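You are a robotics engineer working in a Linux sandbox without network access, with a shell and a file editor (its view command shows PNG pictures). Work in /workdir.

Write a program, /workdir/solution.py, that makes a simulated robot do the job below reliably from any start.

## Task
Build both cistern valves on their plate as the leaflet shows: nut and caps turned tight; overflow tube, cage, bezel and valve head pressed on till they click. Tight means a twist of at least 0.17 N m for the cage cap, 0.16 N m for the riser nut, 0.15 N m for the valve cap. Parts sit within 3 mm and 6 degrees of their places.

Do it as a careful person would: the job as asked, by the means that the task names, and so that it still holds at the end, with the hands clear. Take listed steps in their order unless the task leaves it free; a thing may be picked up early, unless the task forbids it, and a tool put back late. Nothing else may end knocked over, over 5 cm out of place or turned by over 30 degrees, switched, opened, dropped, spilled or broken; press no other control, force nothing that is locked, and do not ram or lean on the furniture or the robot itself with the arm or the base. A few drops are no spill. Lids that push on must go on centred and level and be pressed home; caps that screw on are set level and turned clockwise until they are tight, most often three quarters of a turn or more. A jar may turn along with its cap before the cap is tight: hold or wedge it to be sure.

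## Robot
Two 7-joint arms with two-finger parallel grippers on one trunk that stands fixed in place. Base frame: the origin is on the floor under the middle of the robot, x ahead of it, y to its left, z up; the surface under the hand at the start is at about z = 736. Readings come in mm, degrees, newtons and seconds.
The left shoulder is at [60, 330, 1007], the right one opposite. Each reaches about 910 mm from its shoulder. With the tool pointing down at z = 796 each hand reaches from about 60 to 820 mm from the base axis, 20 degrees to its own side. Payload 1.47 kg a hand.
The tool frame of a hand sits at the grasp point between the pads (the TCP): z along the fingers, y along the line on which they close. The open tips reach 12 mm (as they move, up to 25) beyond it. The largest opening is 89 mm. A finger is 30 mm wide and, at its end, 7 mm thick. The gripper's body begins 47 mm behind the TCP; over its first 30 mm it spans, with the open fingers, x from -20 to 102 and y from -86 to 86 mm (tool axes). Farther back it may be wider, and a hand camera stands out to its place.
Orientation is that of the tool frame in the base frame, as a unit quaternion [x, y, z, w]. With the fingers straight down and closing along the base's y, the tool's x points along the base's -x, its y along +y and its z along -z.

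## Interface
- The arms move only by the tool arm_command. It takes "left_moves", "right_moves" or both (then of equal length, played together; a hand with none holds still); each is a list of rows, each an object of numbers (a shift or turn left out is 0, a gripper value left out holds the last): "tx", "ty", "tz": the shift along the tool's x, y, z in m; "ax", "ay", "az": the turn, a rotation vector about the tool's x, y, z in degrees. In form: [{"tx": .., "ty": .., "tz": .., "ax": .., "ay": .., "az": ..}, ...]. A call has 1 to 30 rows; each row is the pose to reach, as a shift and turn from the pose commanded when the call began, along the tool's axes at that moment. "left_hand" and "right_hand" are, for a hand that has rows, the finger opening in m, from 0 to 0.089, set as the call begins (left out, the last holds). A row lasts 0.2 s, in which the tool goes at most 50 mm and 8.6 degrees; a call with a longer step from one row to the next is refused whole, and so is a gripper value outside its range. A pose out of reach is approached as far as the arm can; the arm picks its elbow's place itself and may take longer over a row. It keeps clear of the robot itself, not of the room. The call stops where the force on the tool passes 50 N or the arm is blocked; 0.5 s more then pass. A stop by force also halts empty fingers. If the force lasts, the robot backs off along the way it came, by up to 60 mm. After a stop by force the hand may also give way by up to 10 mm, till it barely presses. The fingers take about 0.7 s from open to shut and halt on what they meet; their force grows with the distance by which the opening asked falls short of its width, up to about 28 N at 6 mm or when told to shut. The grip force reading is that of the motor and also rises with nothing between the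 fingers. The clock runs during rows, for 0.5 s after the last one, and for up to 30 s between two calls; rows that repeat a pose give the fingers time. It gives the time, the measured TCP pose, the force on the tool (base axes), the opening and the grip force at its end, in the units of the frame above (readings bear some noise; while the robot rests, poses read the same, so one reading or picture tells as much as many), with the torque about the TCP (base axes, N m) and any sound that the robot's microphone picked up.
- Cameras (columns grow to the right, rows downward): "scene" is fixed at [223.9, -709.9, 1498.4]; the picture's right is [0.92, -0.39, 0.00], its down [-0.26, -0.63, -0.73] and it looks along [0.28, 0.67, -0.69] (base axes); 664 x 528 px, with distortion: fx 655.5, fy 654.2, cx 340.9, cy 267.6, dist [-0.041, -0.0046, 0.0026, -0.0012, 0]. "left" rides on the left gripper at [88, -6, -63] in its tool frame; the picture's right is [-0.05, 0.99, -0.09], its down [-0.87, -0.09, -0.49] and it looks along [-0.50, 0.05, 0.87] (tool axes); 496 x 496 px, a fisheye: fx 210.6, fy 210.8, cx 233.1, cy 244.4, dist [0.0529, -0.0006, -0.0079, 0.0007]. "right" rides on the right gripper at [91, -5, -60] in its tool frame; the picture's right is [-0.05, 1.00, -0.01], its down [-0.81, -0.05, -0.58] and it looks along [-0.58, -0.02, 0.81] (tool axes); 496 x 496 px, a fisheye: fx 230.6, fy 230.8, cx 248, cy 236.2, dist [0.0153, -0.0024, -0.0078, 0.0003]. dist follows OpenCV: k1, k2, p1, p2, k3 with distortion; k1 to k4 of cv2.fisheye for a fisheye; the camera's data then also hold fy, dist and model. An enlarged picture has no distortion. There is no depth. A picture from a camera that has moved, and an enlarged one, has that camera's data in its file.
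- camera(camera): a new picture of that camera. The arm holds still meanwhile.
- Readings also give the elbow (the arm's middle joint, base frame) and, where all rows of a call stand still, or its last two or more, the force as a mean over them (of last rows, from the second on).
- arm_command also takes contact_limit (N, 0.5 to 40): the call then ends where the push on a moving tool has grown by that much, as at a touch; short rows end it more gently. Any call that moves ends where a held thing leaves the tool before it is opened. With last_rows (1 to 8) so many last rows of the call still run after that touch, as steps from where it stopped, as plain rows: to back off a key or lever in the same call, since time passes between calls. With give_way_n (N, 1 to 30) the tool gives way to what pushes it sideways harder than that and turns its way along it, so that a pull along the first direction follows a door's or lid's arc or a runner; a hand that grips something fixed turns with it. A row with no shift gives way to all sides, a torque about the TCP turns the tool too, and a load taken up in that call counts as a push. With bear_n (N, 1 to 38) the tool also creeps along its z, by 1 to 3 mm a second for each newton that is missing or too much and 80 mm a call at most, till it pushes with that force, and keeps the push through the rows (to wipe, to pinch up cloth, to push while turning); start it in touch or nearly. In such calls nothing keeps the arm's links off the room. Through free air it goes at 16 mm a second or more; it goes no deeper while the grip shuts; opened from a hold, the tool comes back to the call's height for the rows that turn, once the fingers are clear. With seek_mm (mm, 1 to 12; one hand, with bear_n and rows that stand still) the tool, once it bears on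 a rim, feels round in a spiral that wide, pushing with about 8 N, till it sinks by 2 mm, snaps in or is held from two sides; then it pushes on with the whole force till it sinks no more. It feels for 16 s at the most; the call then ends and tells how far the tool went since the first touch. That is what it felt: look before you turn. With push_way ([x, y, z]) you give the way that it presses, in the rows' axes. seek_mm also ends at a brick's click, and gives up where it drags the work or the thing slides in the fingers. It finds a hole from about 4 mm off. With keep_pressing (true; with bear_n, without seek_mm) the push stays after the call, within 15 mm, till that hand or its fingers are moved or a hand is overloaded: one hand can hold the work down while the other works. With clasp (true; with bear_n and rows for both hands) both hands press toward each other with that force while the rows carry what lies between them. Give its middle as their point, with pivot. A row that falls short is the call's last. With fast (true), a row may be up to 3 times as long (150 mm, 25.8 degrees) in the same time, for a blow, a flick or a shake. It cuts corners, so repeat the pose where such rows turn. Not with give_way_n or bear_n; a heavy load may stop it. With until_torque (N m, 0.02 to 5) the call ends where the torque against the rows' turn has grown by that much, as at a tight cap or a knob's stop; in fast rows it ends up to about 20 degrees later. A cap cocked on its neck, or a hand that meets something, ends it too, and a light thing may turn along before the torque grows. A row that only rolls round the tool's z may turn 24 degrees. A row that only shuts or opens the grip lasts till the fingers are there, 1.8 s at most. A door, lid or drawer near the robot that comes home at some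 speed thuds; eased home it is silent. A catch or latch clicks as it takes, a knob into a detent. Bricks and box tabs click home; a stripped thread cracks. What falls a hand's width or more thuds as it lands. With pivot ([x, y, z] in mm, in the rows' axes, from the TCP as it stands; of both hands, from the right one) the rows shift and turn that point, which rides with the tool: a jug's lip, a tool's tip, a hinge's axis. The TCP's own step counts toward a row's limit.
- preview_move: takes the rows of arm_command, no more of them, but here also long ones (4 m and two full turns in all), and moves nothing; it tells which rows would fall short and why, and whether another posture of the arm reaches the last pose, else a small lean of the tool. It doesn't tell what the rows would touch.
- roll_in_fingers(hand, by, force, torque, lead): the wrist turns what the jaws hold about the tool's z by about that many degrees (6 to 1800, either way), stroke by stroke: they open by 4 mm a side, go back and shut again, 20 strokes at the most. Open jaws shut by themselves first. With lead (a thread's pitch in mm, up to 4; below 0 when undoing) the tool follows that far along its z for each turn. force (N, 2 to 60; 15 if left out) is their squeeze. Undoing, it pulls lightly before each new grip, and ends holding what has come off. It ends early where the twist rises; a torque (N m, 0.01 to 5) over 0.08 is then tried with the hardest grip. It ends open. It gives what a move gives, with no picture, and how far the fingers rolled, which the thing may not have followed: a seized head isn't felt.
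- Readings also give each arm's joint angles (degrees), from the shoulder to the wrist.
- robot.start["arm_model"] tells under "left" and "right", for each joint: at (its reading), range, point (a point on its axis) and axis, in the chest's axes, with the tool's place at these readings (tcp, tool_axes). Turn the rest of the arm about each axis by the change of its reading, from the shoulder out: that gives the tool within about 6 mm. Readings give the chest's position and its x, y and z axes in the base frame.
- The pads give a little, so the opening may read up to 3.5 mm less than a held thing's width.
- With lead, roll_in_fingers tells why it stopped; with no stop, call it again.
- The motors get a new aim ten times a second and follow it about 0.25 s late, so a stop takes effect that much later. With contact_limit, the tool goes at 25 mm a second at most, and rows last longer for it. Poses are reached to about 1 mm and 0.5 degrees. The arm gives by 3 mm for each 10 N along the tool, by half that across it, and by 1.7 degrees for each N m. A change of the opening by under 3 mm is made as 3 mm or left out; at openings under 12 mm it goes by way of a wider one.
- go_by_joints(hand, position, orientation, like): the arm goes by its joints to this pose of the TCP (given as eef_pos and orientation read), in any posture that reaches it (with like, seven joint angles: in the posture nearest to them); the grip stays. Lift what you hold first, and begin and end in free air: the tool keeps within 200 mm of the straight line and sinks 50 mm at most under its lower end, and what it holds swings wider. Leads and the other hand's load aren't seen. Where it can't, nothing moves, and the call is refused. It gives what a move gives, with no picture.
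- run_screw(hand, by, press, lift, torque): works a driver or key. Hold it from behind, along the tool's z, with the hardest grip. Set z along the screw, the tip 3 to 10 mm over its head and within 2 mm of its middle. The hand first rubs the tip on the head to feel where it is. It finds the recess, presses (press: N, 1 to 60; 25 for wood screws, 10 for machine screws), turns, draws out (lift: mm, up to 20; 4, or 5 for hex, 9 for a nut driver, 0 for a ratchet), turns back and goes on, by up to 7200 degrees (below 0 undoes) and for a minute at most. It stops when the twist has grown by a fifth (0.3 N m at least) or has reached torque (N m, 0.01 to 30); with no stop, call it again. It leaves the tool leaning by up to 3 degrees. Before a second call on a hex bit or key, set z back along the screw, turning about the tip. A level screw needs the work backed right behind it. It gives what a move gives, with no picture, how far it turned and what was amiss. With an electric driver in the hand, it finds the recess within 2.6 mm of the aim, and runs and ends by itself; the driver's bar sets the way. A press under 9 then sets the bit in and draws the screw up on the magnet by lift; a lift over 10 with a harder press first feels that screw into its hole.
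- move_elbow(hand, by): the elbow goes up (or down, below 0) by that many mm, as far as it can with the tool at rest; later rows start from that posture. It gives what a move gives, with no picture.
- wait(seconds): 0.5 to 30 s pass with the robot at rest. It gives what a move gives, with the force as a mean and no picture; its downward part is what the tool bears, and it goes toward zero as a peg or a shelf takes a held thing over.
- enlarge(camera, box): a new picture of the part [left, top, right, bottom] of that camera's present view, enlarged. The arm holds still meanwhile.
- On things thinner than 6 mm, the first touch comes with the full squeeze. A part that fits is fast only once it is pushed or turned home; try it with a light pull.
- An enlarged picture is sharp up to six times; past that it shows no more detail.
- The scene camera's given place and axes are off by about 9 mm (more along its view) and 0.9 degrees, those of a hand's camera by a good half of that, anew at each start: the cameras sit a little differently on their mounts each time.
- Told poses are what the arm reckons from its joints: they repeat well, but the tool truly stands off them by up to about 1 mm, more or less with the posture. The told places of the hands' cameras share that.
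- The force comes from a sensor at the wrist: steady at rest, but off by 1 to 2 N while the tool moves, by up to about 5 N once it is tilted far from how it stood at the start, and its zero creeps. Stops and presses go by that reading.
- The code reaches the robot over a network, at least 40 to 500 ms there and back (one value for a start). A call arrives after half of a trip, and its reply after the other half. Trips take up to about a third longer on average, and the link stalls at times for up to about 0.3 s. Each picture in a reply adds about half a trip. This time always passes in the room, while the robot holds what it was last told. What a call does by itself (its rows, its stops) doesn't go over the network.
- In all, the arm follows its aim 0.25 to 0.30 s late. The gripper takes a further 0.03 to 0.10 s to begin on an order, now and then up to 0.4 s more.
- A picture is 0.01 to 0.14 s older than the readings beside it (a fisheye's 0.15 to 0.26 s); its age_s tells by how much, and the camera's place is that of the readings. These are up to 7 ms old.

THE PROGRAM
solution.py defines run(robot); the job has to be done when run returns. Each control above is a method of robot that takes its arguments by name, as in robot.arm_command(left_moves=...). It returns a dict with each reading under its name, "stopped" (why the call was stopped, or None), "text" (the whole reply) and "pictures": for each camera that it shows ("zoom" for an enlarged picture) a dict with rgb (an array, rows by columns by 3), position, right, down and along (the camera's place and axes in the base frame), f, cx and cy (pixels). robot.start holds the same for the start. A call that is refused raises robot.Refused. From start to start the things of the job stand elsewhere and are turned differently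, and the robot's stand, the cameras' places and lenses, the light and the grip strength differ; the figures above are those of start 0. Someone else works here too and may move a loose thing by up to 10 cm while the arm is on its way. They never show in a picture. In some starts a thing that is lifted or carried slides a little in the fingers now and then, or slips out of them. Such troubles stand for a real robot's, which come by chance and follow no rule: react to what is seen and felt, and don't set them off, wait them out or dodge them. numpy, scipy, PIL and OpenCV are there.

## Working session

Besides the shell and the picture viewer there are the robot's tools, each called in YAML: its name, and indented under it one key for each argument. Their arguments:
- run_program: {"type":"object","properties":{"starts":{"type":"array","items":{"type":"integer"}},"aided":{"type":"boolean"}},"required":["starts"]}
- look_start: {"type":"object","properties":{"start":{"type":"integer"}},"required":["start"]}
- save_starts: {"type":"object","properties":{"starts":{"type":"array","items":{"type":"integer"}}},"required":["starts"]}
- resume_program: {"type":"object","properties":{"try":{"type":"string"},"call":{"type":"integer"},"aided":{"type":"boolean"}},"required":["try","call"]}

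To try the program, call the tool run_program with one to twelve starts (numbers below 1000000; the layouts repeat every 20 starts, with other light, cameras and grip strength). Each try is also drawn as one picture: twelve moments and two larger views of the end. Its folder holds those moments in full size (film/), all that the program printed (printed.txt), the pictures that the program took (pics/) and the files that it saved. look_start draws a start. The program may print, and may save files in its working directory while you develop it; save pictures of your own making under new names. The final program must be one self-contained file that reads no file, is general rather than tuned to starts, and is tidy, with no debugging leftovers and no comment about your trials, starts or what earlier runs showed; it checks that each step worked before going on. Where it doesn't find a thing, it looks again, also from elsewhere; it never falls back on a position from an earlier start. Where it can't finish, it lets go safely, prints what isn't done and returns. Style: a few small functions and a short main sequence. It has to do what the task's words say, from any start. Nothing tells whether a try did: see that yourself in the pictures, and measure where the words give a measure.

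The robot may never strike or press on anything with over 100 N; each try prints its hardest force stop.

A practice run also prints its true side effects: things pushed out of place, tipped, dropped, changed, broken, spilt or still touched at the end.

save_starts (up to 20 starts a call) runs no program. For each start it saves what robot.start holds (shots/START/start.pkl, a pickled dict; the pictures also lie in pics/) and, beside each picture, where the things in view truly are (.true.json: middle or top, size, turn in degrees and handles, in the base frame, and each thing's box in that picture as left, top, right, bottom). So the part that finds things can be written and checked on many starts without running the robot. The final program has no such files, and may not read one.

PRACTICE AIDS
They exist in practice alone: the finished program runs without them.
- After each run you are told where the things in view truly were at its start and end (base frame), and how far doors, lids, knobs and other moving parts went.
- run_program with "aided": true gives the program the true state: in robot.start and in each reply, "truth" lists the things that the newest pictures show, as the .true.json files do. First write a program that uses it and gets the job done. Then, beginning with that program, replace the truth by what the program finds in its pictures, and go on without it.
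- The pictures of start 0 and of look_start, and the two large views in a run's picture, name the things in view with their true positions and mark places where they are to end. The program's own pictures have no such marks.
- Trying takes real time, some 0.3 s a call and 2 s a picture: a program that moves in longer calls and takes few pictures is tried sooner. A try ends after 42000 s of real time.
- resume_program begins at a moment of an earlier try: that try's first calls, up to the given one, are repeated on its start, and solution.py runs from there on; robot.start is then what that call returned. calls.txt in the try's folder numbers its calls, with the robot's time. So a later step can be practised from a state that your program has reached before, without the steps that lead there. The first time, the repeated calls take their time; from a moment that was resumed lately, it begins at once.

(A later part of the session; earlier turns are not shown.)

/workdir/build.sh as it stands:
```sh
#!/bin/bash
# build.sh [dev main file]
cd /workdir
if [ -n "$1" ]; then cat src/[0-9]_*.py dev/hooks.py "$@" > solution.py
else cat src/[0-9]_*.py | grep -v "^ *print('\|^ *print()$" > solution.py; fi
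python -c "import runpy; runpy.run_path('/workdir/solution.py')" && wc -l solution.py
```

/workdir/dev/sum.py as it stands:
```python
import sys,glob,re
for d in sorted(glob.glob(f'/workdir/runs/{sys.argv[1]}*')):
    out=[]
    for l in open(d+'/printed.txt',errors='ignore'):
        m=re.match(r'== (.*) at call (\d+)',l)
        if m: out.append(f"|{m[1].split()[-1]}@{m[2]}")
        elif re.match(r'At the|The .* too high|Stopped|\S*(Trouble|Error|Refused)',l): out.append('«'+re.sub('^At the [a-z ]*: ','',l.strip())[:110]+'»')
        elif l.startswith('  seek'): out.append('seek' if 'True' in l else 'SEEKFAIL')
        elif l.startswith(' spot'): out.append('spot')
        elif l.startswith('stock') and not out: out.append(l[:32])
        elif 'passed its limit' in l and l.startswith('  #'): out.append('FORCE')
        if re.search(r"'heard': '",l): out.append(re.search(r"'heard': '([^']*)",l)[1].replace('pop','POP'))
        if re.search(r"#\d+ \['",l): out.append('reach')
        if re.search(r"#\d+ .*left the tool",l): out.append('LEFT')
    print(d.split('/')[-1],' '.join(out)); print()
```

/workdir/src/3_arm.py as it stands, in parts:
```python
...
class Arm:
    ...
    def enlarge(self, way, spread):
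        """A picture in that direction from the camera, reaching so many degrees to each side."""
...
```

View /tmp/m1.png

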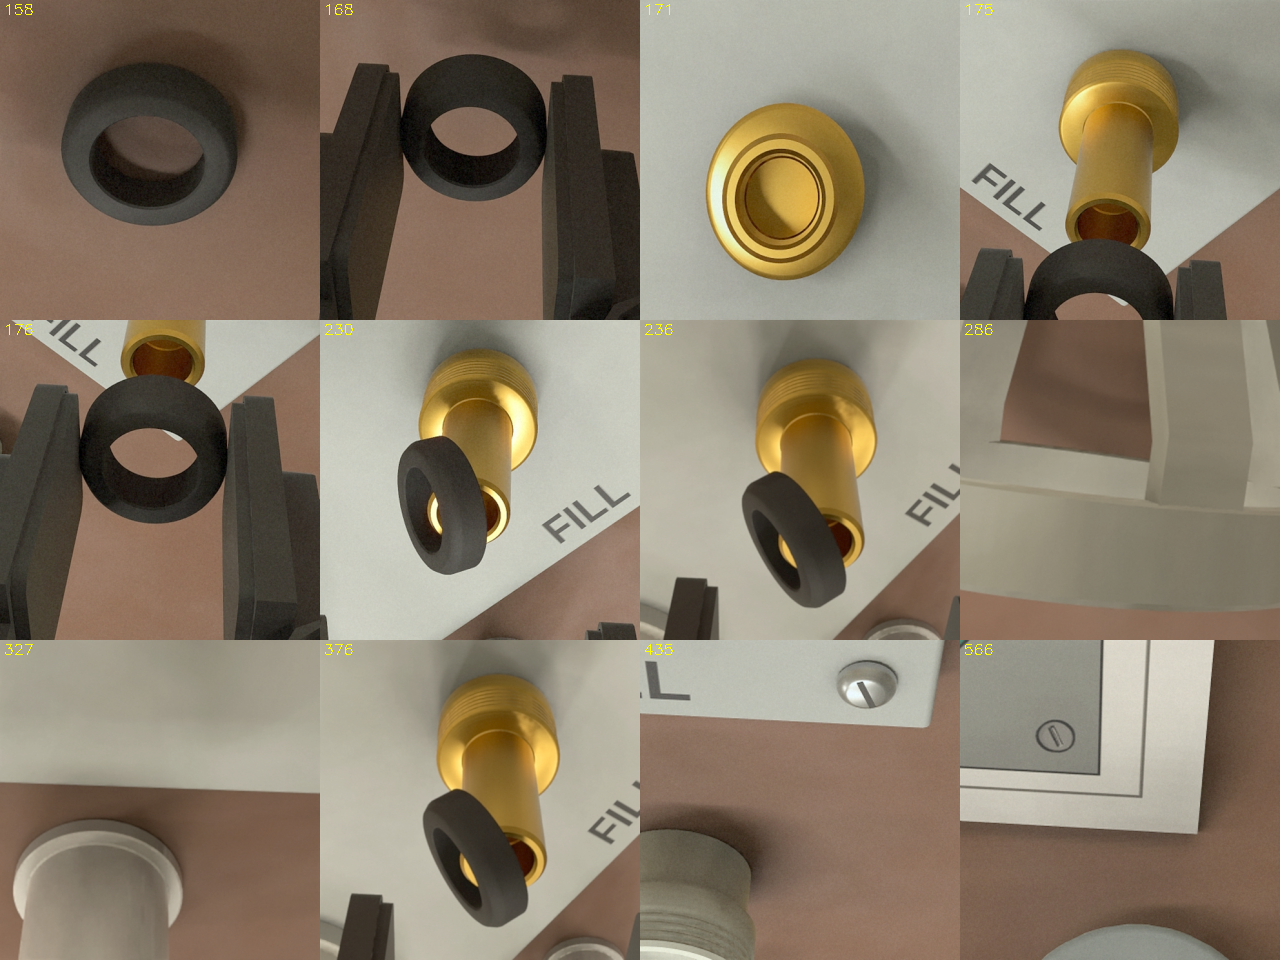

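View /tmp/m.png

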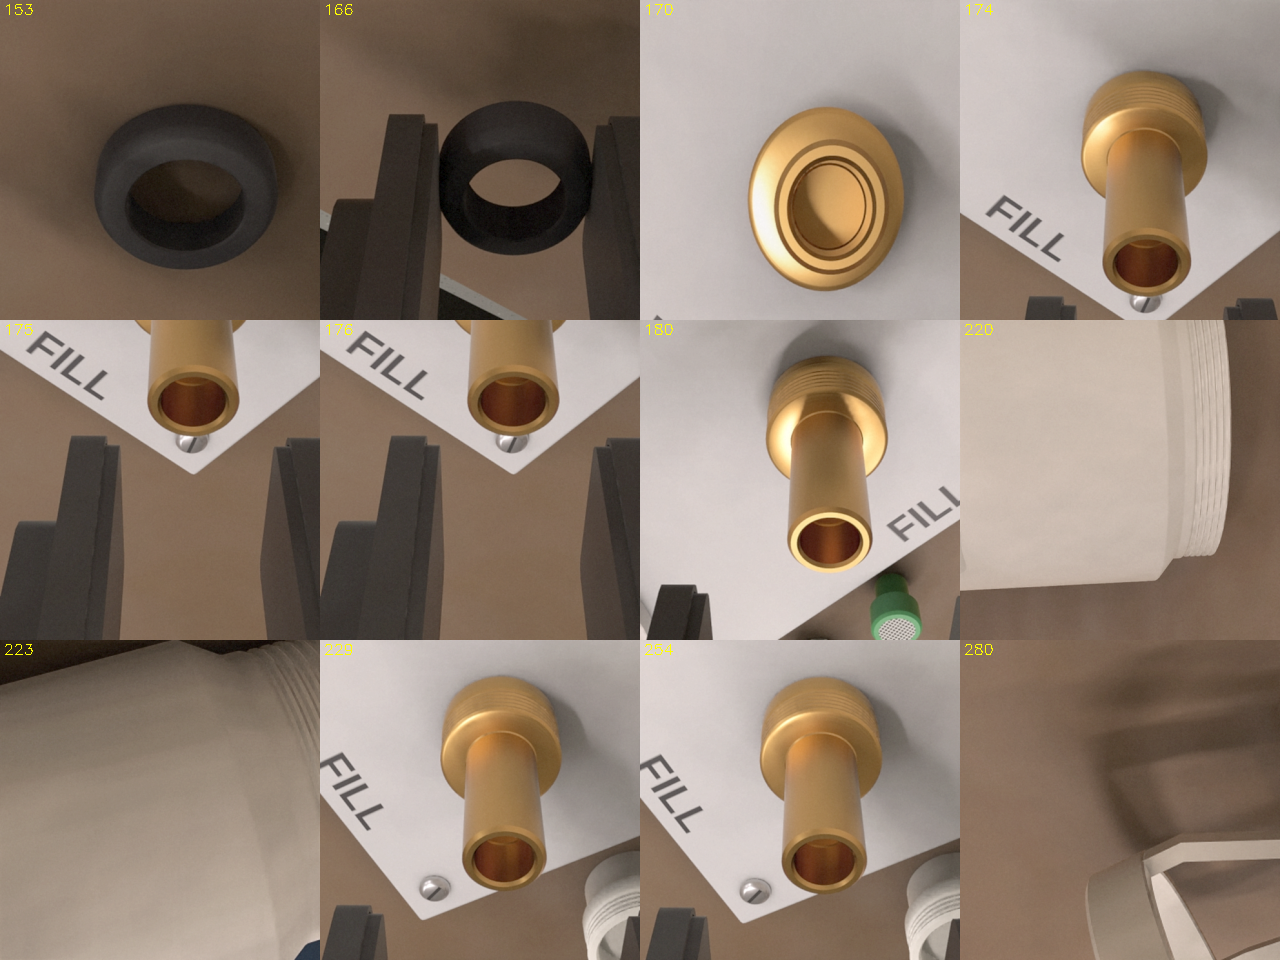

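```bash
cd /workdir && cat src/3_*.py
```

```text
# ---------------------------------------------------------------- the arms

OPEN = 88.0
PALM = -46.0  # along the tool, from the TCP


def fingertip(width):
    """How far the tips reach beyond the TCP at this opening."""
    return np.sqrt(55 ** 2 - (width / 2 - 9) ** 2) - 30


@dataclass(frozen=True)
class Hand:
    """The gripper at a pose and an opening, as a set of boxes."""
    at: np.ndarray
    axes: np.ndarray
    width: float

    @property
    def boxes(self):
        half, tip = self.width / 2, fingertip(self.width)
        finger = np.array([[(-15, half, tip - 8), (15, half + 7, tip)],
                           [(-16, half, tip - 42), (16, half + 13, tip - 8)],
                           [(-18, half, -80), (18, 53 + 0.76 * half, tip - 42)]])
        rest = [[(-20, -50, -80), (29, 50, PALM)], [(-55, -45, -135), (75, 45, -80)],
                [(70, -32, -105), (116, 24, -56)], [(-55, -55, -300), (55, 55, -135)]]
        return np.vstack([finger, np.sort(finger * [1, -1, 1], 1), rest])

    @property
    def lowest(self):
        return self.at[2] + (self.boxes * self.axes[2]).min(1).sum(1).min()

    @property
    def skin(self):
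        points = [grid(*np.linspace(low, high, 8).T) for low, high in self.boxes]
        return self.at + np.vstack(points) @ self.axes.T

    def moved(self, shift, rotation=np.eye(3)):
        return Hand(rotation @ self.at + shift, rotation @ self.axes, self.width)

    def back(self, way):
        return self.moved(-way * self.axes[:, 2])

    def opened(self, by):
        return replace(self, width=min(OPEN, self.width + by))

    def gap(self, points, limit=40):
        """The least distance to the points; below zero if one is inside."""
        local = (points - self.at) @ self.axes
        local = local[(abs(local - [30, 0, -137]) < np.array([86, 87, 163]) + limit).all(1), None]
        low, high = self.boxes.transpose(1, 0, 2)
        out = np.maximum(low - local, local - high)
        return (norm(np.maximum(out, 0)) + np.minimum(out.max(2), 0)).min(initial=limit)

    def hides(self, points, eye):
        start, way = (eye - self.at) @ self.axes, (points - eye) @ self.axes + 1e-9
        cuts = (self.boxes[:6] + [[-1], [1]] - start) / way[:, None, None]
        return (np.maximum(cuts.min(2).max(2), 0) < np.minimum(cuts.max(2).min(2), 1)).any(1)


def pointing_down(angle, lean=0):
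    """Tool axes with the camera toward the angle and the fingers leaning toward the camera's side."""
    return frame(-UP, heading(angle)) @ turn([0, lean, 0])


class Arm:
    """One arm with its camera, and what it holds."""

    def __init__(self, robot, name):
        self.robot, self.name, self.side = robot, name, 1 if name == "left" else -1
        self.shoulder = np.array([60, 330 * self.side, robot.start["chest position"][2]])
        self.held = None  # a Body, in the tool's frame
        self.clicks = 0  # how many it has heard, less the pops of parts that came loose
        self.datum = np.zeros(3)  # added to its readings, so that both arms agree on where things are
        self.read(robot.start)
        self.aim = self.hand  # the commanded pose, which the measured one wavers around
        self.lens = robot.start["pictures"][name]
        self.eye = (self.lens["position"] - self.hand.at) @ self.hand.axes
        self.sight = self.hand.axes.T @ camera_axes(self.lens)
        self.mount = np.zeros(6)  # how the camera truly sits: shift and turn in its own axes
        self.white = np.zeros(2)  # the tint that it gives the plate

    def read(self, reply):
        self.reply = reply
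        self.hand = Hand(self.datum + reply[self.name + "_eef_pos"],
                         Rotation.from_quat(reply[self.name + "_orientation"]).as_matrix(),
                         reply[self.name + "_grip_width"])
        self.force, self.moment = np.array(reply[self.name + "_force"]), np.array(reply[self.name + "_moment"])
        heard = str(reply.get("heard"))
        self.clicks += ("snap" in heard or "click" in heard) - ("pop" in heard)
        return reply

    def rezero(self, shift):
        self.datum = self.datum + shift
        self.aim, self.hand = self.aim.moved(shift), self.hand.moved(shift)

    def holds(self, body):
        self.held = body.moved(-self.hand.at @ self.hand.axes, self.hand.axes.T)

    @property
    def load(self):
        return self.held and self.held.moved(self.hand.at, self.hand.axes)

    @property
    def shut(self):
        return self.hand.width < 5

    @property
    def gripping(self):
        return not self.shut and self.reply[self.name + "_grip_force"] > 3

    @property
    def fell_short(self):
        return "out of reach" in self.reply["text"]

    def wrist(self, hand):
        """The way from the shoulder to the wrist, which sits beside the tool's axis."""
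        way = hand.back(247).at - self.shoulder
        return way - 76 * frame(hand.axes[:, 2], way)[:, 0]

    def slack(self, hand):
        """How much farther the wrist could be from the shoulder."""
        return 645 - norm(self.wrist(hand))

    def leeway(self, hand):
        """How much nearer the wrist could come to the trunk or to the other arm's shoulder."""
        wrist = hand.back(247).at[:2]
        return min(norm(wrist) - 240, norm(wrist - self.shoulder[:2] * [1, -1]) - 360, norm(wrist - self.shoulder[:2]) - 170)

    def within_reach(self, hand):
        for _ in range(4):
            hand = hand.moved(unit((hand.at - self.shoulder) * FLAT) * min(0, self.slack(hand)))
            hand = hand.moved(heading(180) * min(0, self.leeway(hand) + 10))
        return hand

    def gap(self, hand, points):
        """The least distance of the hand and the bulky wrist from the points."""
        return min(hand.gap(points), norm(points - self.shoulder - self.wrist(hand)).min(initial=200) - 100)

    def bend(self, hand):
        """The angle between the forearm and the tool, with the elbow up."""
        wrist = self.wrist(hand)
        drop = np.degrees(np.arccos(min(1, (norm(wrist) ** 2 + 351 ** 2 - 298 ** 2) / (702 * norm(wrist))))) + 13
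        return norm(swing(turn(drop * unit(np.cross(UP, wrist))) @ unit(wrist), hand.axes[:, 2]))

    def attitude(self, hand):
        """The tool's lean from straight down (x, y) and its roll against the way from the shoulder."""
        lean = swing(-UP, hand.axes[:, 2])
        roll = bearing(turn(-lean) @ hand.axes[:, 0]) - bearing(hand.at - self.shoulder)
        middle = 25 * self.side * np.sign(self.reply[self.name + "_joint angles"][6])
        return lean + UP * (middle + wrap(roll - middle))

    def between(self, start, end, shares):
        """Poses on the straight way between two, rolling the way that the wrist can."""
        a, b = [self.attitude(hand) + UP * bearing(hand.at - self.shoulder) for hand in (start, end)]
        return [Hand(start.at + s * (end.at - start.at), turn((a + s * (b - a)) * FLAT)
                     @ pointing_down(a[2] + s * (b[2] - a[2])), end.width) for s in shares]

    def steps(self, start, end, shift, angle=8):
        """Poses on the straight way between two, at most so far apart."""
        tenths = self.between(start, end, np.linspace(0, 1, 11))
        turning = 10 * max(norm(turn_vector(a.axes.T @ b.axes)) for a, b in zip(tenths, tenths[1:]))
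        count = int(max(norm(end.at - start.at) / shift, turning / angle)) + 1
        return self.between(start, end, np.arange(1, count + 1) / count)

    def path(self, *hands):
        """The rows' poses from here through the given ones."""
        poses = [self.aim]
        for start, end in zip((self.aim, *hands), hands):
            for pose in self.steps(start, end, 45, 7.5):
                poses += self.steps(poses[-1], self.within_reach(pose), 49)
        return poses[1:]

    def rows(self, poses):
        at, axes = self.aim.at, self.aim.axes
        steps = [np.r_[(pose.at - at) @ axes / 1000, turn_vector(axes.T @ pose.axes)].tolist() for pose in poses]
        return {self.name + "_moves": [dict(zip(("tx", "ty", "tz", "ax", "ay", "az"), step)) for step in steps]}

    def follow(self, poses, width=None, **options):
        """Runs through the poses; tells whether something stopped the arm."""
        if width is not None:
            options[self.name + "_hand"] = float(np.clip(width, 0, OPEN)) / 1000
        while poses:
            opening = self.hand.width
            stopped = self.read(self.robot.arm_command(**self.rows(poses[:22]), **options))["stopped"]
            self.aim = self.hand if stopped or self.fell_short else poses[:22][-1]
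            if not stopped:
                poses = self.path(*poses[22:]) if self.fell_short else poses[22:]
            elif "left the tool" in stopped and self.hand.width > opening - 3:  # a light hold also sets this off
                poses = self.path(*poses[int(stopped.split()[3]) - 1:])
            else:
                return True
        return False

    def go(self, *hands, width=None):
        poses = self.path(*hands)
        stopped = self.follow(poses + 2 * poses[-1:], width)
        miss = norm(self.hand.at - poses[-1].at)
        self.aim = self.between(self.aim, self.hand, [0.3 if miss < 2 else 1])[0]
        if stopped or miss > 8:
            raise Trouble(f"the {self.name} arm did not get where it should")

    def untwist(self, height):
        """If the joints have wound up toward their ends, unwinds them at that height, near the shoulder."""
        joints = np.array(self.reply[self.name + "_joint angles"])
        if (abs(joints[[0, 2, 4]]) > (155 if self.held else [115, 115, 140])).any() or joints[5] < 0:
            way, back = bearing(self.hand.at - self.shoulder), self.aim
            hand = Hand((self.shoulder + 450 * heading(way)) * FLAT + height * UP, pointing_down(way), back.width)
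            self.aim = self.hand
            if self.follow(self.path(hand)) or self.follow(self.path(self.aim.moved((height - self.aim.at[2]) * UP))):
                raise Trouble(f"the {self.name} arm did not get into free air")
            with suppress(self.robot.Refused):
                self.read(self.robot.go_by_joints(hand=self.name, position=(hand.at - self.datum).tolist(),
                                                  orientation=Rotation.from_matrix(hand.axes).as_quat().tolist(),
                                                  like=[-self.side * way, 10, 0, 100, 0, 70, 0]))
            self.aim = self.hand
            self.go(back.moved((height - back.at[2]) / 2 * UP), back)

    def feel(self, goal, force, step):
        """Goes slowly to the goal; tells whether it touched something on the way."""
        return self.follow(self.steps(self.aim, goal, step), contact_limit=force)

    def touch(self, hand, reach):
        """Feels for the table where the camera saw it; gives how far off it is, and corrects the camera's place."""
        if self.feel(hand.moved((reach + 3) * UP), 4, 5) or not self.feel(hand.moved(-reach * UP), 3, 1.5):
            raise Trouble(f"the {self.name} hand did not feel the table")
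        self.press(2, hand.at[2] - reach)
        rise = (self.hand.at - hand.at) * UP
        self.mount[:3] += rise @ hand.axes @ self.sight
        return rise

    def grip(self, width):
        self.follow([self.aim], width)

    def centre_on(self, point):
        """Gets the point midway between the open fingers."""
        for _ in range(5):
            across = self.hand.axes[:, 1]
            off = (point - self.hand.at) @ across
            if abs(off) > 0.35:
                self.follow([self.aim.moved(off * across)])

    def take_hold(self, centre, width):
        """Shuts the fingers on a fixed thing in stages, so as not to knock it; gives its centre as they feel it."""
        self.centre_on(centre)
        for opening in (width + 2, width - 1, 0):
            self.grip(opening)
        if abs(self.hand.width - width) > 4:
            raise Trouble("the fingers missed what they should hold")
        across = self.hand.axes[:, 1]
        return centre + across * ((self.hand.at - centre) @ across)

    @property
    def strain(self):
        """The force on the hand, with its tipping torque counted as a side force on top of a valve."""
        return self.force + np.cross(self.moment, UP) / 0.15

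    def wrench(self, centre):
        """The strain, and the twist about the vertical through the centre."""
        return np.r_[self.strain, (self.moment + np.cross(self.hand.at - centre, self.force) / 1000)[2]]

    def press(self, force, floor=0):
        """Pushes straight down until it takes that force, clicks or the TCP is at the floor; then eases off.

        The arm bends outward under the push, which each step makes up for.
        """
        start, rest, clicks = self.aim, self.strain, self.clicks
        outward, lag = unit((start.at - self.shoulder) * FLAT), -1
        for _ in range(40):
            push = self.strain - rest
            if self.clicks > clicks or push[2] > force or self.hand.at[2] < floor + 0.5:
                break
            clicks, last_lag, lag = self.clicks, lag, self.hand.at[2] - self.aim.at[2]
            sideways = (0.15 * push + 0.012 * push[2] * (start.at - self.hand.at)) * FLAT - 0.4 * (lag - last_lag) * outward
            self.follow([self.aim.moved(sideways - min(2, self.hand.at[2] - floor) * UP)])
        self.follow(self.steps(self.aim, replace(start, at=self.hand.at), 3))

    def seek(self):
        """Taps round the spot where the load has caught, until it sinks."""
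        start = self.aim
        ways = [heading(bearing(start.axes[:, 0]) + angle) for angle in (0, 180, 60, 240, 120, 300)]
        for shift in [np.zeros(3)] + [reach * way for reach in (1.5, 3) for way in ways]:
            if shift.any():
                self.follow([self.aim.moved(2.5 * UP)])
                self.feel(start.moved(shift + 2.5 * UP), 3, 1)
                self.feel(self.hand.moved(-5.5 * UP), 2, 1)
            self.press(6, start.at[2] - 3)
            if self.hand.at[2] < start.at[2] - 2:
                return True
        self.follow([self.aim.moved(2.5 * UP)])
        self.feel(start.moved(2.5 * UP), 3, 1)
        return False

    def enlarge(self, way, spread):
        """A picture in that direction from the camera, reaching so many degrees to each side."""
        way, lens = way @ self.hand.axes @ self.sight, self.lens
        angle = np.arctan2(norm(way[:2]), way[2])
        pixel = unit(way[:2]) * lens["f"] * angle * (1 + lens["dist"][0] * angle ** 2) + [lens["cx"], lens["cy"]]
        half = lens["f"] * np.radians(spread)
        box = np.clip(np.r_[pixel - half, pixel + half], [0, 0, 20, 20], [476, 476, 496, 496])
        picture = self.robot.enlarge(camera=self.name, box=box.astype(int).tolist())["pictures"]["zoom"]
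        axes = camera_axes(picture)
        return View(cv2.GaussianBlur(picture["rgb"].astype("f"), (0, 0), 0.8),
                    self.datum + picture["position"] + axes @ self.mount[:3], axes @ turn(self.mount[3:]),
                    picture["f"], np.array([picture["cx"], picture["cy"]]) - 0.5,
                    [self.hand, self.load] if self.held else [self.hand], self.white)

    def look(self, body, margin=10):
        """An enlarged picture of the place where the body should be."""
        camera = self.hand.at + self.hand.axes @ self.eye
        rays = unit(body.skin - camera)
        way = unit(rays.min(0) + rays.max(0))
        return self.enlarge(way, np.degrees(np.arccos((rays @ way).min()) + margin / norm(body.middle - camera)))

    def overview(self, level):
        """A wide picture of the table under the camera."""
        ways = [turn([side, 0, 0]) @ turn([0, -ahead, 0]) @ -UP for side in (-29, 0, 29) for ahead in (-6, 25)]
        return mosaic([self.enlarge(way, 17.5) for way in ways], level)


def camera_axes(picture):
    return np.array([picture["right"], picture["down"], picture["along"]]).T
```

```bash
cd /workdir && cat src/2_*.py; cat dev/st.sh dev/s.sh dev/m_rub.py dev/wash.py
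```

```text
# ---------------------------------------------------------------- seeing

PIXEL = 0.6  # mm a pixel at which outlines are searched for


@dataclass(eq=False)
class View:
    """A pinhole picture, with the camera's place and what rides in front of it: the hand and its load."""
    image: np.ndarray
    eye: np.ndarray
    axes: np.ndarray
    focal: float
    centre: np.ndarray
    riders: list
    white: np.ndarray
    directions: np.ndarray = None

    def project(self, points):
        local = (points - self.eye) @ self.axes
        return local[..., :2] / local[..., 2:] * self.focal + self.centre

    def sample(self, image, points, outside=np.nan):
        return cv2.remap(image, self.project(points).astype("f"), None, cv2.INTER_LINEAR, borderValue=(outside,) * 3)

    def edge_map(self, near):
        """For each pixel, how clear an edge is and which way it runs (as a doubled angle)."""
        if self.directions is None:
            size = max(1, PIXEL * self.focal / ((near - self.eye) @ self.axes[:, 2]))
            image = cv2.GaussianBlur(self.image, (0, 0), 0.6 * size)
            slope = (cv2.Sobel(image, -1, 1, 0) + 1j * cv2.Sobel(image, -1, 0, 1)) * np.float32(size / 8)
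            square = np.nan_to_num((slope ** 2).sum(2) * (image.mean(2) + 25) ** -2)
            square /= abs(square) + 0.03 ** 2
            self.directions = cv2.GaussianBlur(np.dstack([square.real, square.imag]), (0, 0), size)
        return self.directions

    def shows(self, points, others=()):
        shown = (self.sample(self.image, points[None])[0, :, 0] >= 0) & ((points - self.eye) @ self.axes[:, 2] > 0)
        for thing in (*self.riders, *others):
            shown[shown] = ~thing.hides(points[shown], self.eye)
        return shown

    def outline(self, body, others=(), count=48):
        """The body's edge points that this view can show, their tangents and weights."""
        points, tangents, contour = body.outline(self.eye, count)
        shown = self.shows(points, others)
        return points[shown], tangents[shown], np.where(contour[shown], 1, 0.25)

    def edges(self, points, tangents, span):
        """The way across the outline at each point, how far off the nearest edge is, and how clear."""
        across = unit(np.cross(points - self.eye, tangents))
        step = max(span / 8, 0.6 * np.median((points - self.eye) @ self.axes[:, 2]) / self.focal)
        offsets = np.arange(-9, 10) * step
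        line = points[:, None] + offsets[:, None] * across[:, None]
        values = sum(self.sample(self.image, line + k * tangents[:, None]) for k in (-0.6, 0, 0.6)) / 3
        change = np.nan_to_num(norm(values[:, 2:] - values[:, :-2]) / (values.mean((1, 2))[:, None] + 25))
        a, b, c = change[:, :-2], change[:, 1:-1], change[:, 2:]
        peaks = b * (b >= np.maximum(a, c))
        best = np.arange(len(points)), (peaks * np.exp(-(offsets[2:-2] / span) ** 2)).argmax(1)
        fine = np.clip(0.5 * (c - a) / (2 * b - a - c + 1e-9), -1, 1)
        return across, offsets[2:-2][best[1]] + step * fine[best], np.minimum(peaks[best] / 0.08, 1) ** 2

    def tint(self, points):
        red, green, blue = np.log(np.median(np.nan_to_num(self.sample(self.image, points[None])[0]), 0) + 8)
        return np.array([red - green, blue - green])

    def off_colour(self, body, others=()):
        """How far the picture's colour is from the body's, in multiples of the usual spread."""
        points, tint = body.skin[self.shows(body.skin, (body, *others))], np.array(TINTS.get(body.name, (0.05, -0.05)))
        return norm(self.tint(points) - self.white - tint) / (0.08 + 0.25 * norm(tint)) if len(points) else 0


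def mosaic(views, level):
    """Joins pictures taken from one place into one that looks straight down."""
    eye = views[0].eye
    xs, ys = np.arange(360, -190, -PIXEL), np.arange(330, -330, -PIXEL)
    points = (grid(xs, ys, [level - eye[2]]) + eye).reshape(len(xs), len(ys), 3)
    inset = np.minimum(np.arange(496), np.arange(496)[::-1])
    feather = np.clip(np.minimum.outer(inset, inset) - 1, 0, 25).astype("f")
    image = total = 0
    for view in views:
        weight = view.sample(feather, points, 0)[..., None]
        image, total = image + weight * view.sample(view.image, points, 0), total + weight
    return View(image / np.where(total > 0, total, np.nan), eye, frame(-UP, heading(-90)), (eye[2] - level) / PIXEL,
                np.array([ys[0], xs[0]]) / PIXEL, views[0].riders, views[0].white)


def scan(body, views, shifts, others=()):
    """For each of the body's shifted places, how well the edges there run along its outline."""
    scores, total = np.zeros(len(shifts)), 10
    for view in views:
        points, tangents, weights = view.outline(body, others, 24)
        if len(points):
            way = (unit(view.project(points + tangents) - view.project(points)) @ [1, 1j]) ** 2
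            found = view.sample(view.edge_map(body.middle), points + shifts[:, None], 0)
            scores -= (found[..., 0] * way.real + found[..., 1] * way.imag) @ weights
            total += weights.sum()
    return scores / total


def search(body, views, shifts):
    """The best of the shifted places: (score, body)."""
    scores = scan(body, views, shifts)
    return scores.max(), body.moved(shifts[scores.argmax()])


def fit(body, views, shift, tilt=0, others=()):
    """Draws the outline onto the edges; gives the share of it that then lies on edges, and the body.

    Shift (to the picture's right, ahead, up) and tilt say how far off the first guess may be.
    """
    ways = np.kron(np.eye(2), frame(UP, views[0].axes[:, 0]))
    trust = ways / (np.array([*shift, tilt, tilt, tilt]) + 1e-3) ** 2 @ ways.T
    change, match = np.zeros(6), 0
    for span in (2, 1.4, 1, 0.7, 0.5, 0.5):
        matrix, vector, match, total = trust.copy(), -trust @ change, 0, 10
        for view in views:
            points, tangents, weights = view.outline(body, others)
            if len(points):
                across, offsets, clear = view.edges(points, tangents, span)
                slopes = np.c_[across, np.radians(np.cross(points - body.middle, across))]
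                match, total = match + weights @ (clear * np.exp(-(offsets / 0.5) ** 2)), total + weights.sum()
                weights = 4 * weights * clear / (1 + (3 * offsets / span) ** 2) ** 2
                matrix += slopes.T * weights @ slopes
                vector += slopes.T @ (weights * offsets)
        step = np.linalg.solve(matrix, vector)
        change, match = change + step, match / total
        axis = turn(step[3:6]) @ body.axis
        body = replace(body, foot=body.middle + step[:3] - axis * body.height / 2, axis=axis)
    return match, body


def locate(body, views, shifts, shift, tilt, others=()):
    """Fits the body where it is expected and at the likeliest of the shifted places: (match, body)."""
    scores, fits = scan(body, views, shifts, others), []
    for _ in range(5):
        best = shifts[scores.argmax()]
        scores[norm(shifts - best) < 1.3] = -1
        fits.append(fit(body.moved(best), views, shift, tilt, others))
    near, far = fit(body, views, shift, tilt, others), max(fits, key=first)
    return far if far[0] > near[0] + 0.05 else near


def around(reach, rise=0, step=1.0):
    """Shifts to all sides, and up and down."""
    ways = [step * np.arange(-(limit // step), limit // step + 1) for limit in (reach, reach, rise)]
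    return grid(*ways)


def first(pair):
    return pair[0]
#!/bin/bash
# st.sh RUN "step pattern" [n] [exclude] [width]
awk -v p="^== $2" '/^==/{on=($0~p)} on' /workdir/runs/$1/printed.txt | grep -vE "${4:-fit loc}|^ *$" | sed 's/stopped in row \([0-9]*\) ([a-z]* hand): the \(force on the tool changed\|held thing left\|torque grew\)[^{]*/row\1 \2 /; s/ q \[.*//; s/  */ /g; s/\[ /[/g; s/ \]/]/g; s/, / /g' | head -${3:-40} | cut -c1-${5:-230}
#!/bin/bash
cd /workdir; date; for r in "$@"; do python dev/sum.py $r | sed 's/|[a-z]*@[0-9]* \(|[a-z]*@[0-9]* \)*\(|[a-z]*@[0-9]*\)/\2/g' | grep . | cut -c1-900; grep -l "click is missing" runs/${r}_*/printed.txt; done; true
def run(robot):
    try:
        robot,arms,bench=begin(robot,'/workdir/runs/012_start1/state102.pkl')
        for step in (LEAFLET[0],LEAFLET[1],LEAFLET[14]):
            arm,hand,room=choose_grip(arms[1:],bench,step); body=bench.loose[step.name]
            park(arms[0],bench)
            views = look_twice(arm, bench, body, hand.opened(room).back(25 + (body.top[2] - hand.lowest)))
            match, seen = locate(body, views, around(8), *leeway(body))
            hand = carried(hand, body, seen)
            arm.go(hand.back(12)); arm.feel(hand, 4, 3)
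            for d in (-5,1,2.5,4,6,9):
                arm.grip(hand.width+5); arm.follow([arm.hand]*4,hand.width-d)
                fit(seen,[arm.look(seen,5)],(.01,.01,.01))
            arm.grip(hand.width+10); arm.go(hand.back(40))
    finally: dump(REC,'rec.pkl')
import re,glob,sys
rows=[]
for f in sorted(sum((glob.glob(f'runs/{a}*/printed.txt') for a in sys.argv[1:]),[])):
    m=re.search(r'== cone washer at.*?(?=\n== |\Z)',open(f).read(),re.S)
    if not m: continue
    for part in m[0].split('\n grip ')[1:]:
        c=re.findall(r'(?:w (\S+) (\S+) [^\n]*\n)?  close cone washer (\S+) (?:\S+ )?(\S+)\n',part)
        if not c: continue
        res='DROP' if re.search('slipped|come along|stopped on its way',part) else ''
        p=re.search(r'put_on cone washer \[ *(\S+) +(\S+) +(\S+) *\] low \S+ rise (\S+)',part)
        if p: res+='in%.0f'%(float(p[4])-float(p[3]))+('p' if re.search(r'press[^\n]*\n put_on',part) else '')
        if 'not on its valve' in part: res+=' OFF'
        if 'too high' in part: res+=' HIGH'
        rows.append((-float(c[-1][3]),c[-1][1],res,f[5:8]+'.'+f[14:16].strip('/')))
print('; '.join('%.1f/%s %s'%r[:3]+(' '+r[3] if not re.fullmatch(r'in1\dp?',r[2]) else '') for r in sorted(rows)))
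```

```bash
cd /workdir && cp solution.py dev/final_086.py && python dev/wash.py 07 08 && cat > solution.py <<'E'
def run(robot):
    s=robot.start
    print({k:v for k,v in s.items() if k.startswith('right') or k in('stopped','clock')})
    r=robot.enlarge(camera='right',box=[185,270,315,400])
    print([x for x in r.get('truth') or [] if x['name']=='cone washer'])
E
```

```text
2.0/1.5 in13p; 2.1/1.9 in12p; 2.2/1.2 DROP 072.25; 2.3/0.9 DROP 072.50; 2.3/1.7 in12; 2.4/1.2 DROP 072.53; 2.4/1.3 in12; 2.4/1.4 DROP 072.53; 2.4/1.6 in15p; 2.4/1.8 DROP 072.53; 2.4/2.1 DROP 072.53; 2.4/2.3 DROP 072.53; 2.5/0.9 in12; 2.5/1.0 in13; 2.5/1.5 DROP 072.25; 2.5/1.7 in12; 2.5/2.0 DROP 072.25; 2.6/1.3 in11; 2.6/1.4 in12p; 2.7/1.4 in12; 2.8/0.9 DROP 072.53; 2.8/1.6  072.53; 3.1/2.8 in12p; 3.2/2.4 in12p; 3.2/2.9 in16p; 3.3/2.0 in12p; 3.3/2.2 in12; 3.3/2.3 in12p; 3.3/2.4 in12; 3.3/3.0 in12p; 3.4/1.2 DROP 077.55; 3.4/1.5 in15p; 3.4/2.0 in12p; 3.4/2.4 in11p; 3.4/2.6 in13; 3.5/2.0 in11p; 3.5/2.2 in12; 3.5/2.5 in11p; 3.5/2.8 in12p; 3.6/1.8 in12p; 3.6/2.1 in12p; 3.6/2.2 in12; 3.6/2.5 in12; 3.6/2.5 in13p; 3.6/2.6 in12p; 3.6/2.8 in12; 3.6/3.6 in12; 3.7/1.5 in13p; 3.7/1.6 in12; 3.7/2.3 in13p; 3.7/2.7 in12p; 3.7/2.8 in12; 3.7/3.1 in12; 3.7/3.3 in11p; 3.8/1.1 in11p; 3.8/2.2 in12p; 3.8/2.2 in8p 080.72; 3.8/2.4 in12p; 3.8/2.6 in12p; 3.8/3.4 in12; 3.8/3.7 in12; 3.9/1.3 in12; 3.9/1.7 in12; 3.9/2.2 in12; 3.9/2.4 in11p; 4.0/2.2 in12p; 4.1/2.4 in12p; 4.2/2.1 in12; 4.2/2.4 in12; 4.5/3.7 in17p; 4.6/3.4 in12p; 4.6/3.6 in14p; 4.7/3.4 in12p; 4.7/4.3 in11p
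```

resume_program:
  try: "086_start126"
  call: 168
  aided: true

```text
start 126: the program ran to its end; ended at 230 s after 1 calls; force stops 0; side effects: fill washer is still touched; picture: runs/087_start126/film.png
truly, at the start (base frame, mm): outlet seal middle [649.0, 81.0, 752.0], turned 80.0 degrees; half flush float middle [339.0, 466.0, 756.0], turned -56.0 degrees; float spacer middle [433.0, -242.0, 752.0], turned 44.0 degrees; full flush float middle [468.0, 250.0, 752.0], turned -99.0 degrees; ring button middle [498.0, 327.0, 755.0], turned 92.0 degrees; centre button middle [375.0, 168.0, 757.0], turned 9.0 degrees; cone washer middle [517.0, -160.0, 747.0], turned -20.0 degrees; grit filter middle [355.0, -12.0, 754.0], turned -117.0 degrees; riser pipe middle [458.0, 80.0, 791.0], turned 164.0 degrees; float stop middle [646.0, -15.0, 750.0], turned -160.0 degrees; fill float middle [502.0, -306.0, 765.0], turned -179.0 degrees; diaphragm middle [566.0, 468.0, 751.0], turned 113.0 degrees; overflow tube middle [357.0, 254.0, 761.0], turned -160.0 degrees; valve cage middle [842.0, 349.0, 779.0], turned -24.0 degrees; cage cap middle [356.0, 360.0, 756.0], turned -159.0 degrees; button bezel middle [675.0, 174.0, 758.0], turned 44.0 degrees
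truly, at the end (base frame, mm): outlet seal middle [649.0, 81.0, 752.0], turned 80.0 degrees; half flush float middle [339.0, 466.0, 756.0], turned -56.0 degrees; float spacer middle [433.0, -242.0, 752.0], turned 44.0 degrees; full flush float middle [468.0, 250.0, 752.0], turned -99.0 degrees; ring button middle [498.0, 327.0, 755.0], turned 92.0 degrees; centre button middle [375.0, 168.0, 757.0], turned 9.0 degrees; cone washer middle [551.0, 7.0, 814.0], turned 22.0 degrees; grit filter middle [355.0, -12.0, 754.0], turned -117.0 degrees; riser pipe middle [458.0, 80.0, 791.0], turned 164.0 degrees; float stop middle [646.0, -15.0, 750.0], turned -160.0 degrees; fill float middle [502.0, -306.0, 765.0], turned -179.0 degrees; diaphragm middle [566.0, 468.0, 751.0], turned 113.0 degrees; overflow tube middle [357.0, 254.0, 761.0], turned -160.0 degrees; valve cage middle [842.0, 349.0, 779.0], turned -24.0 degrees; cage cap middle [356.0, 360.0, 756.0], turned -159.0 degrees; button bezel middle [675.0, 174.0, 758.0], turned 44.0 degrees
{'stopped': None, 'clock': 229.9, 'right_eef_pos': [549.1, 5.5, 832.2], 'right_orientation': [0.938, 0.346, 0.004, 0.0], 'right_force': [-1.7, -0.1, 11.1], 'right_moment': [-0.01, 0.04, 0.0], 'right_grip_width': 30.4, 'right_grip_force': 15.3, 'right_joint angles': [44.1, 32.1, -11.5, 96.5, 7.5, 51.7, -10.7], 'right_elbow': [209.8, -199.0, 1228.1], "right joints allow a turn about the tool's z of": [210.0, -200.0]}
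[{'name': 'cone washer', 'centre': [551.0, 7.0, 814.0], 'size': [31.0, 31.0, 8.0], 'yaw': 22.0, 'tilt': 33, 'foot_top_z': [802.0, 827.0]}]
```

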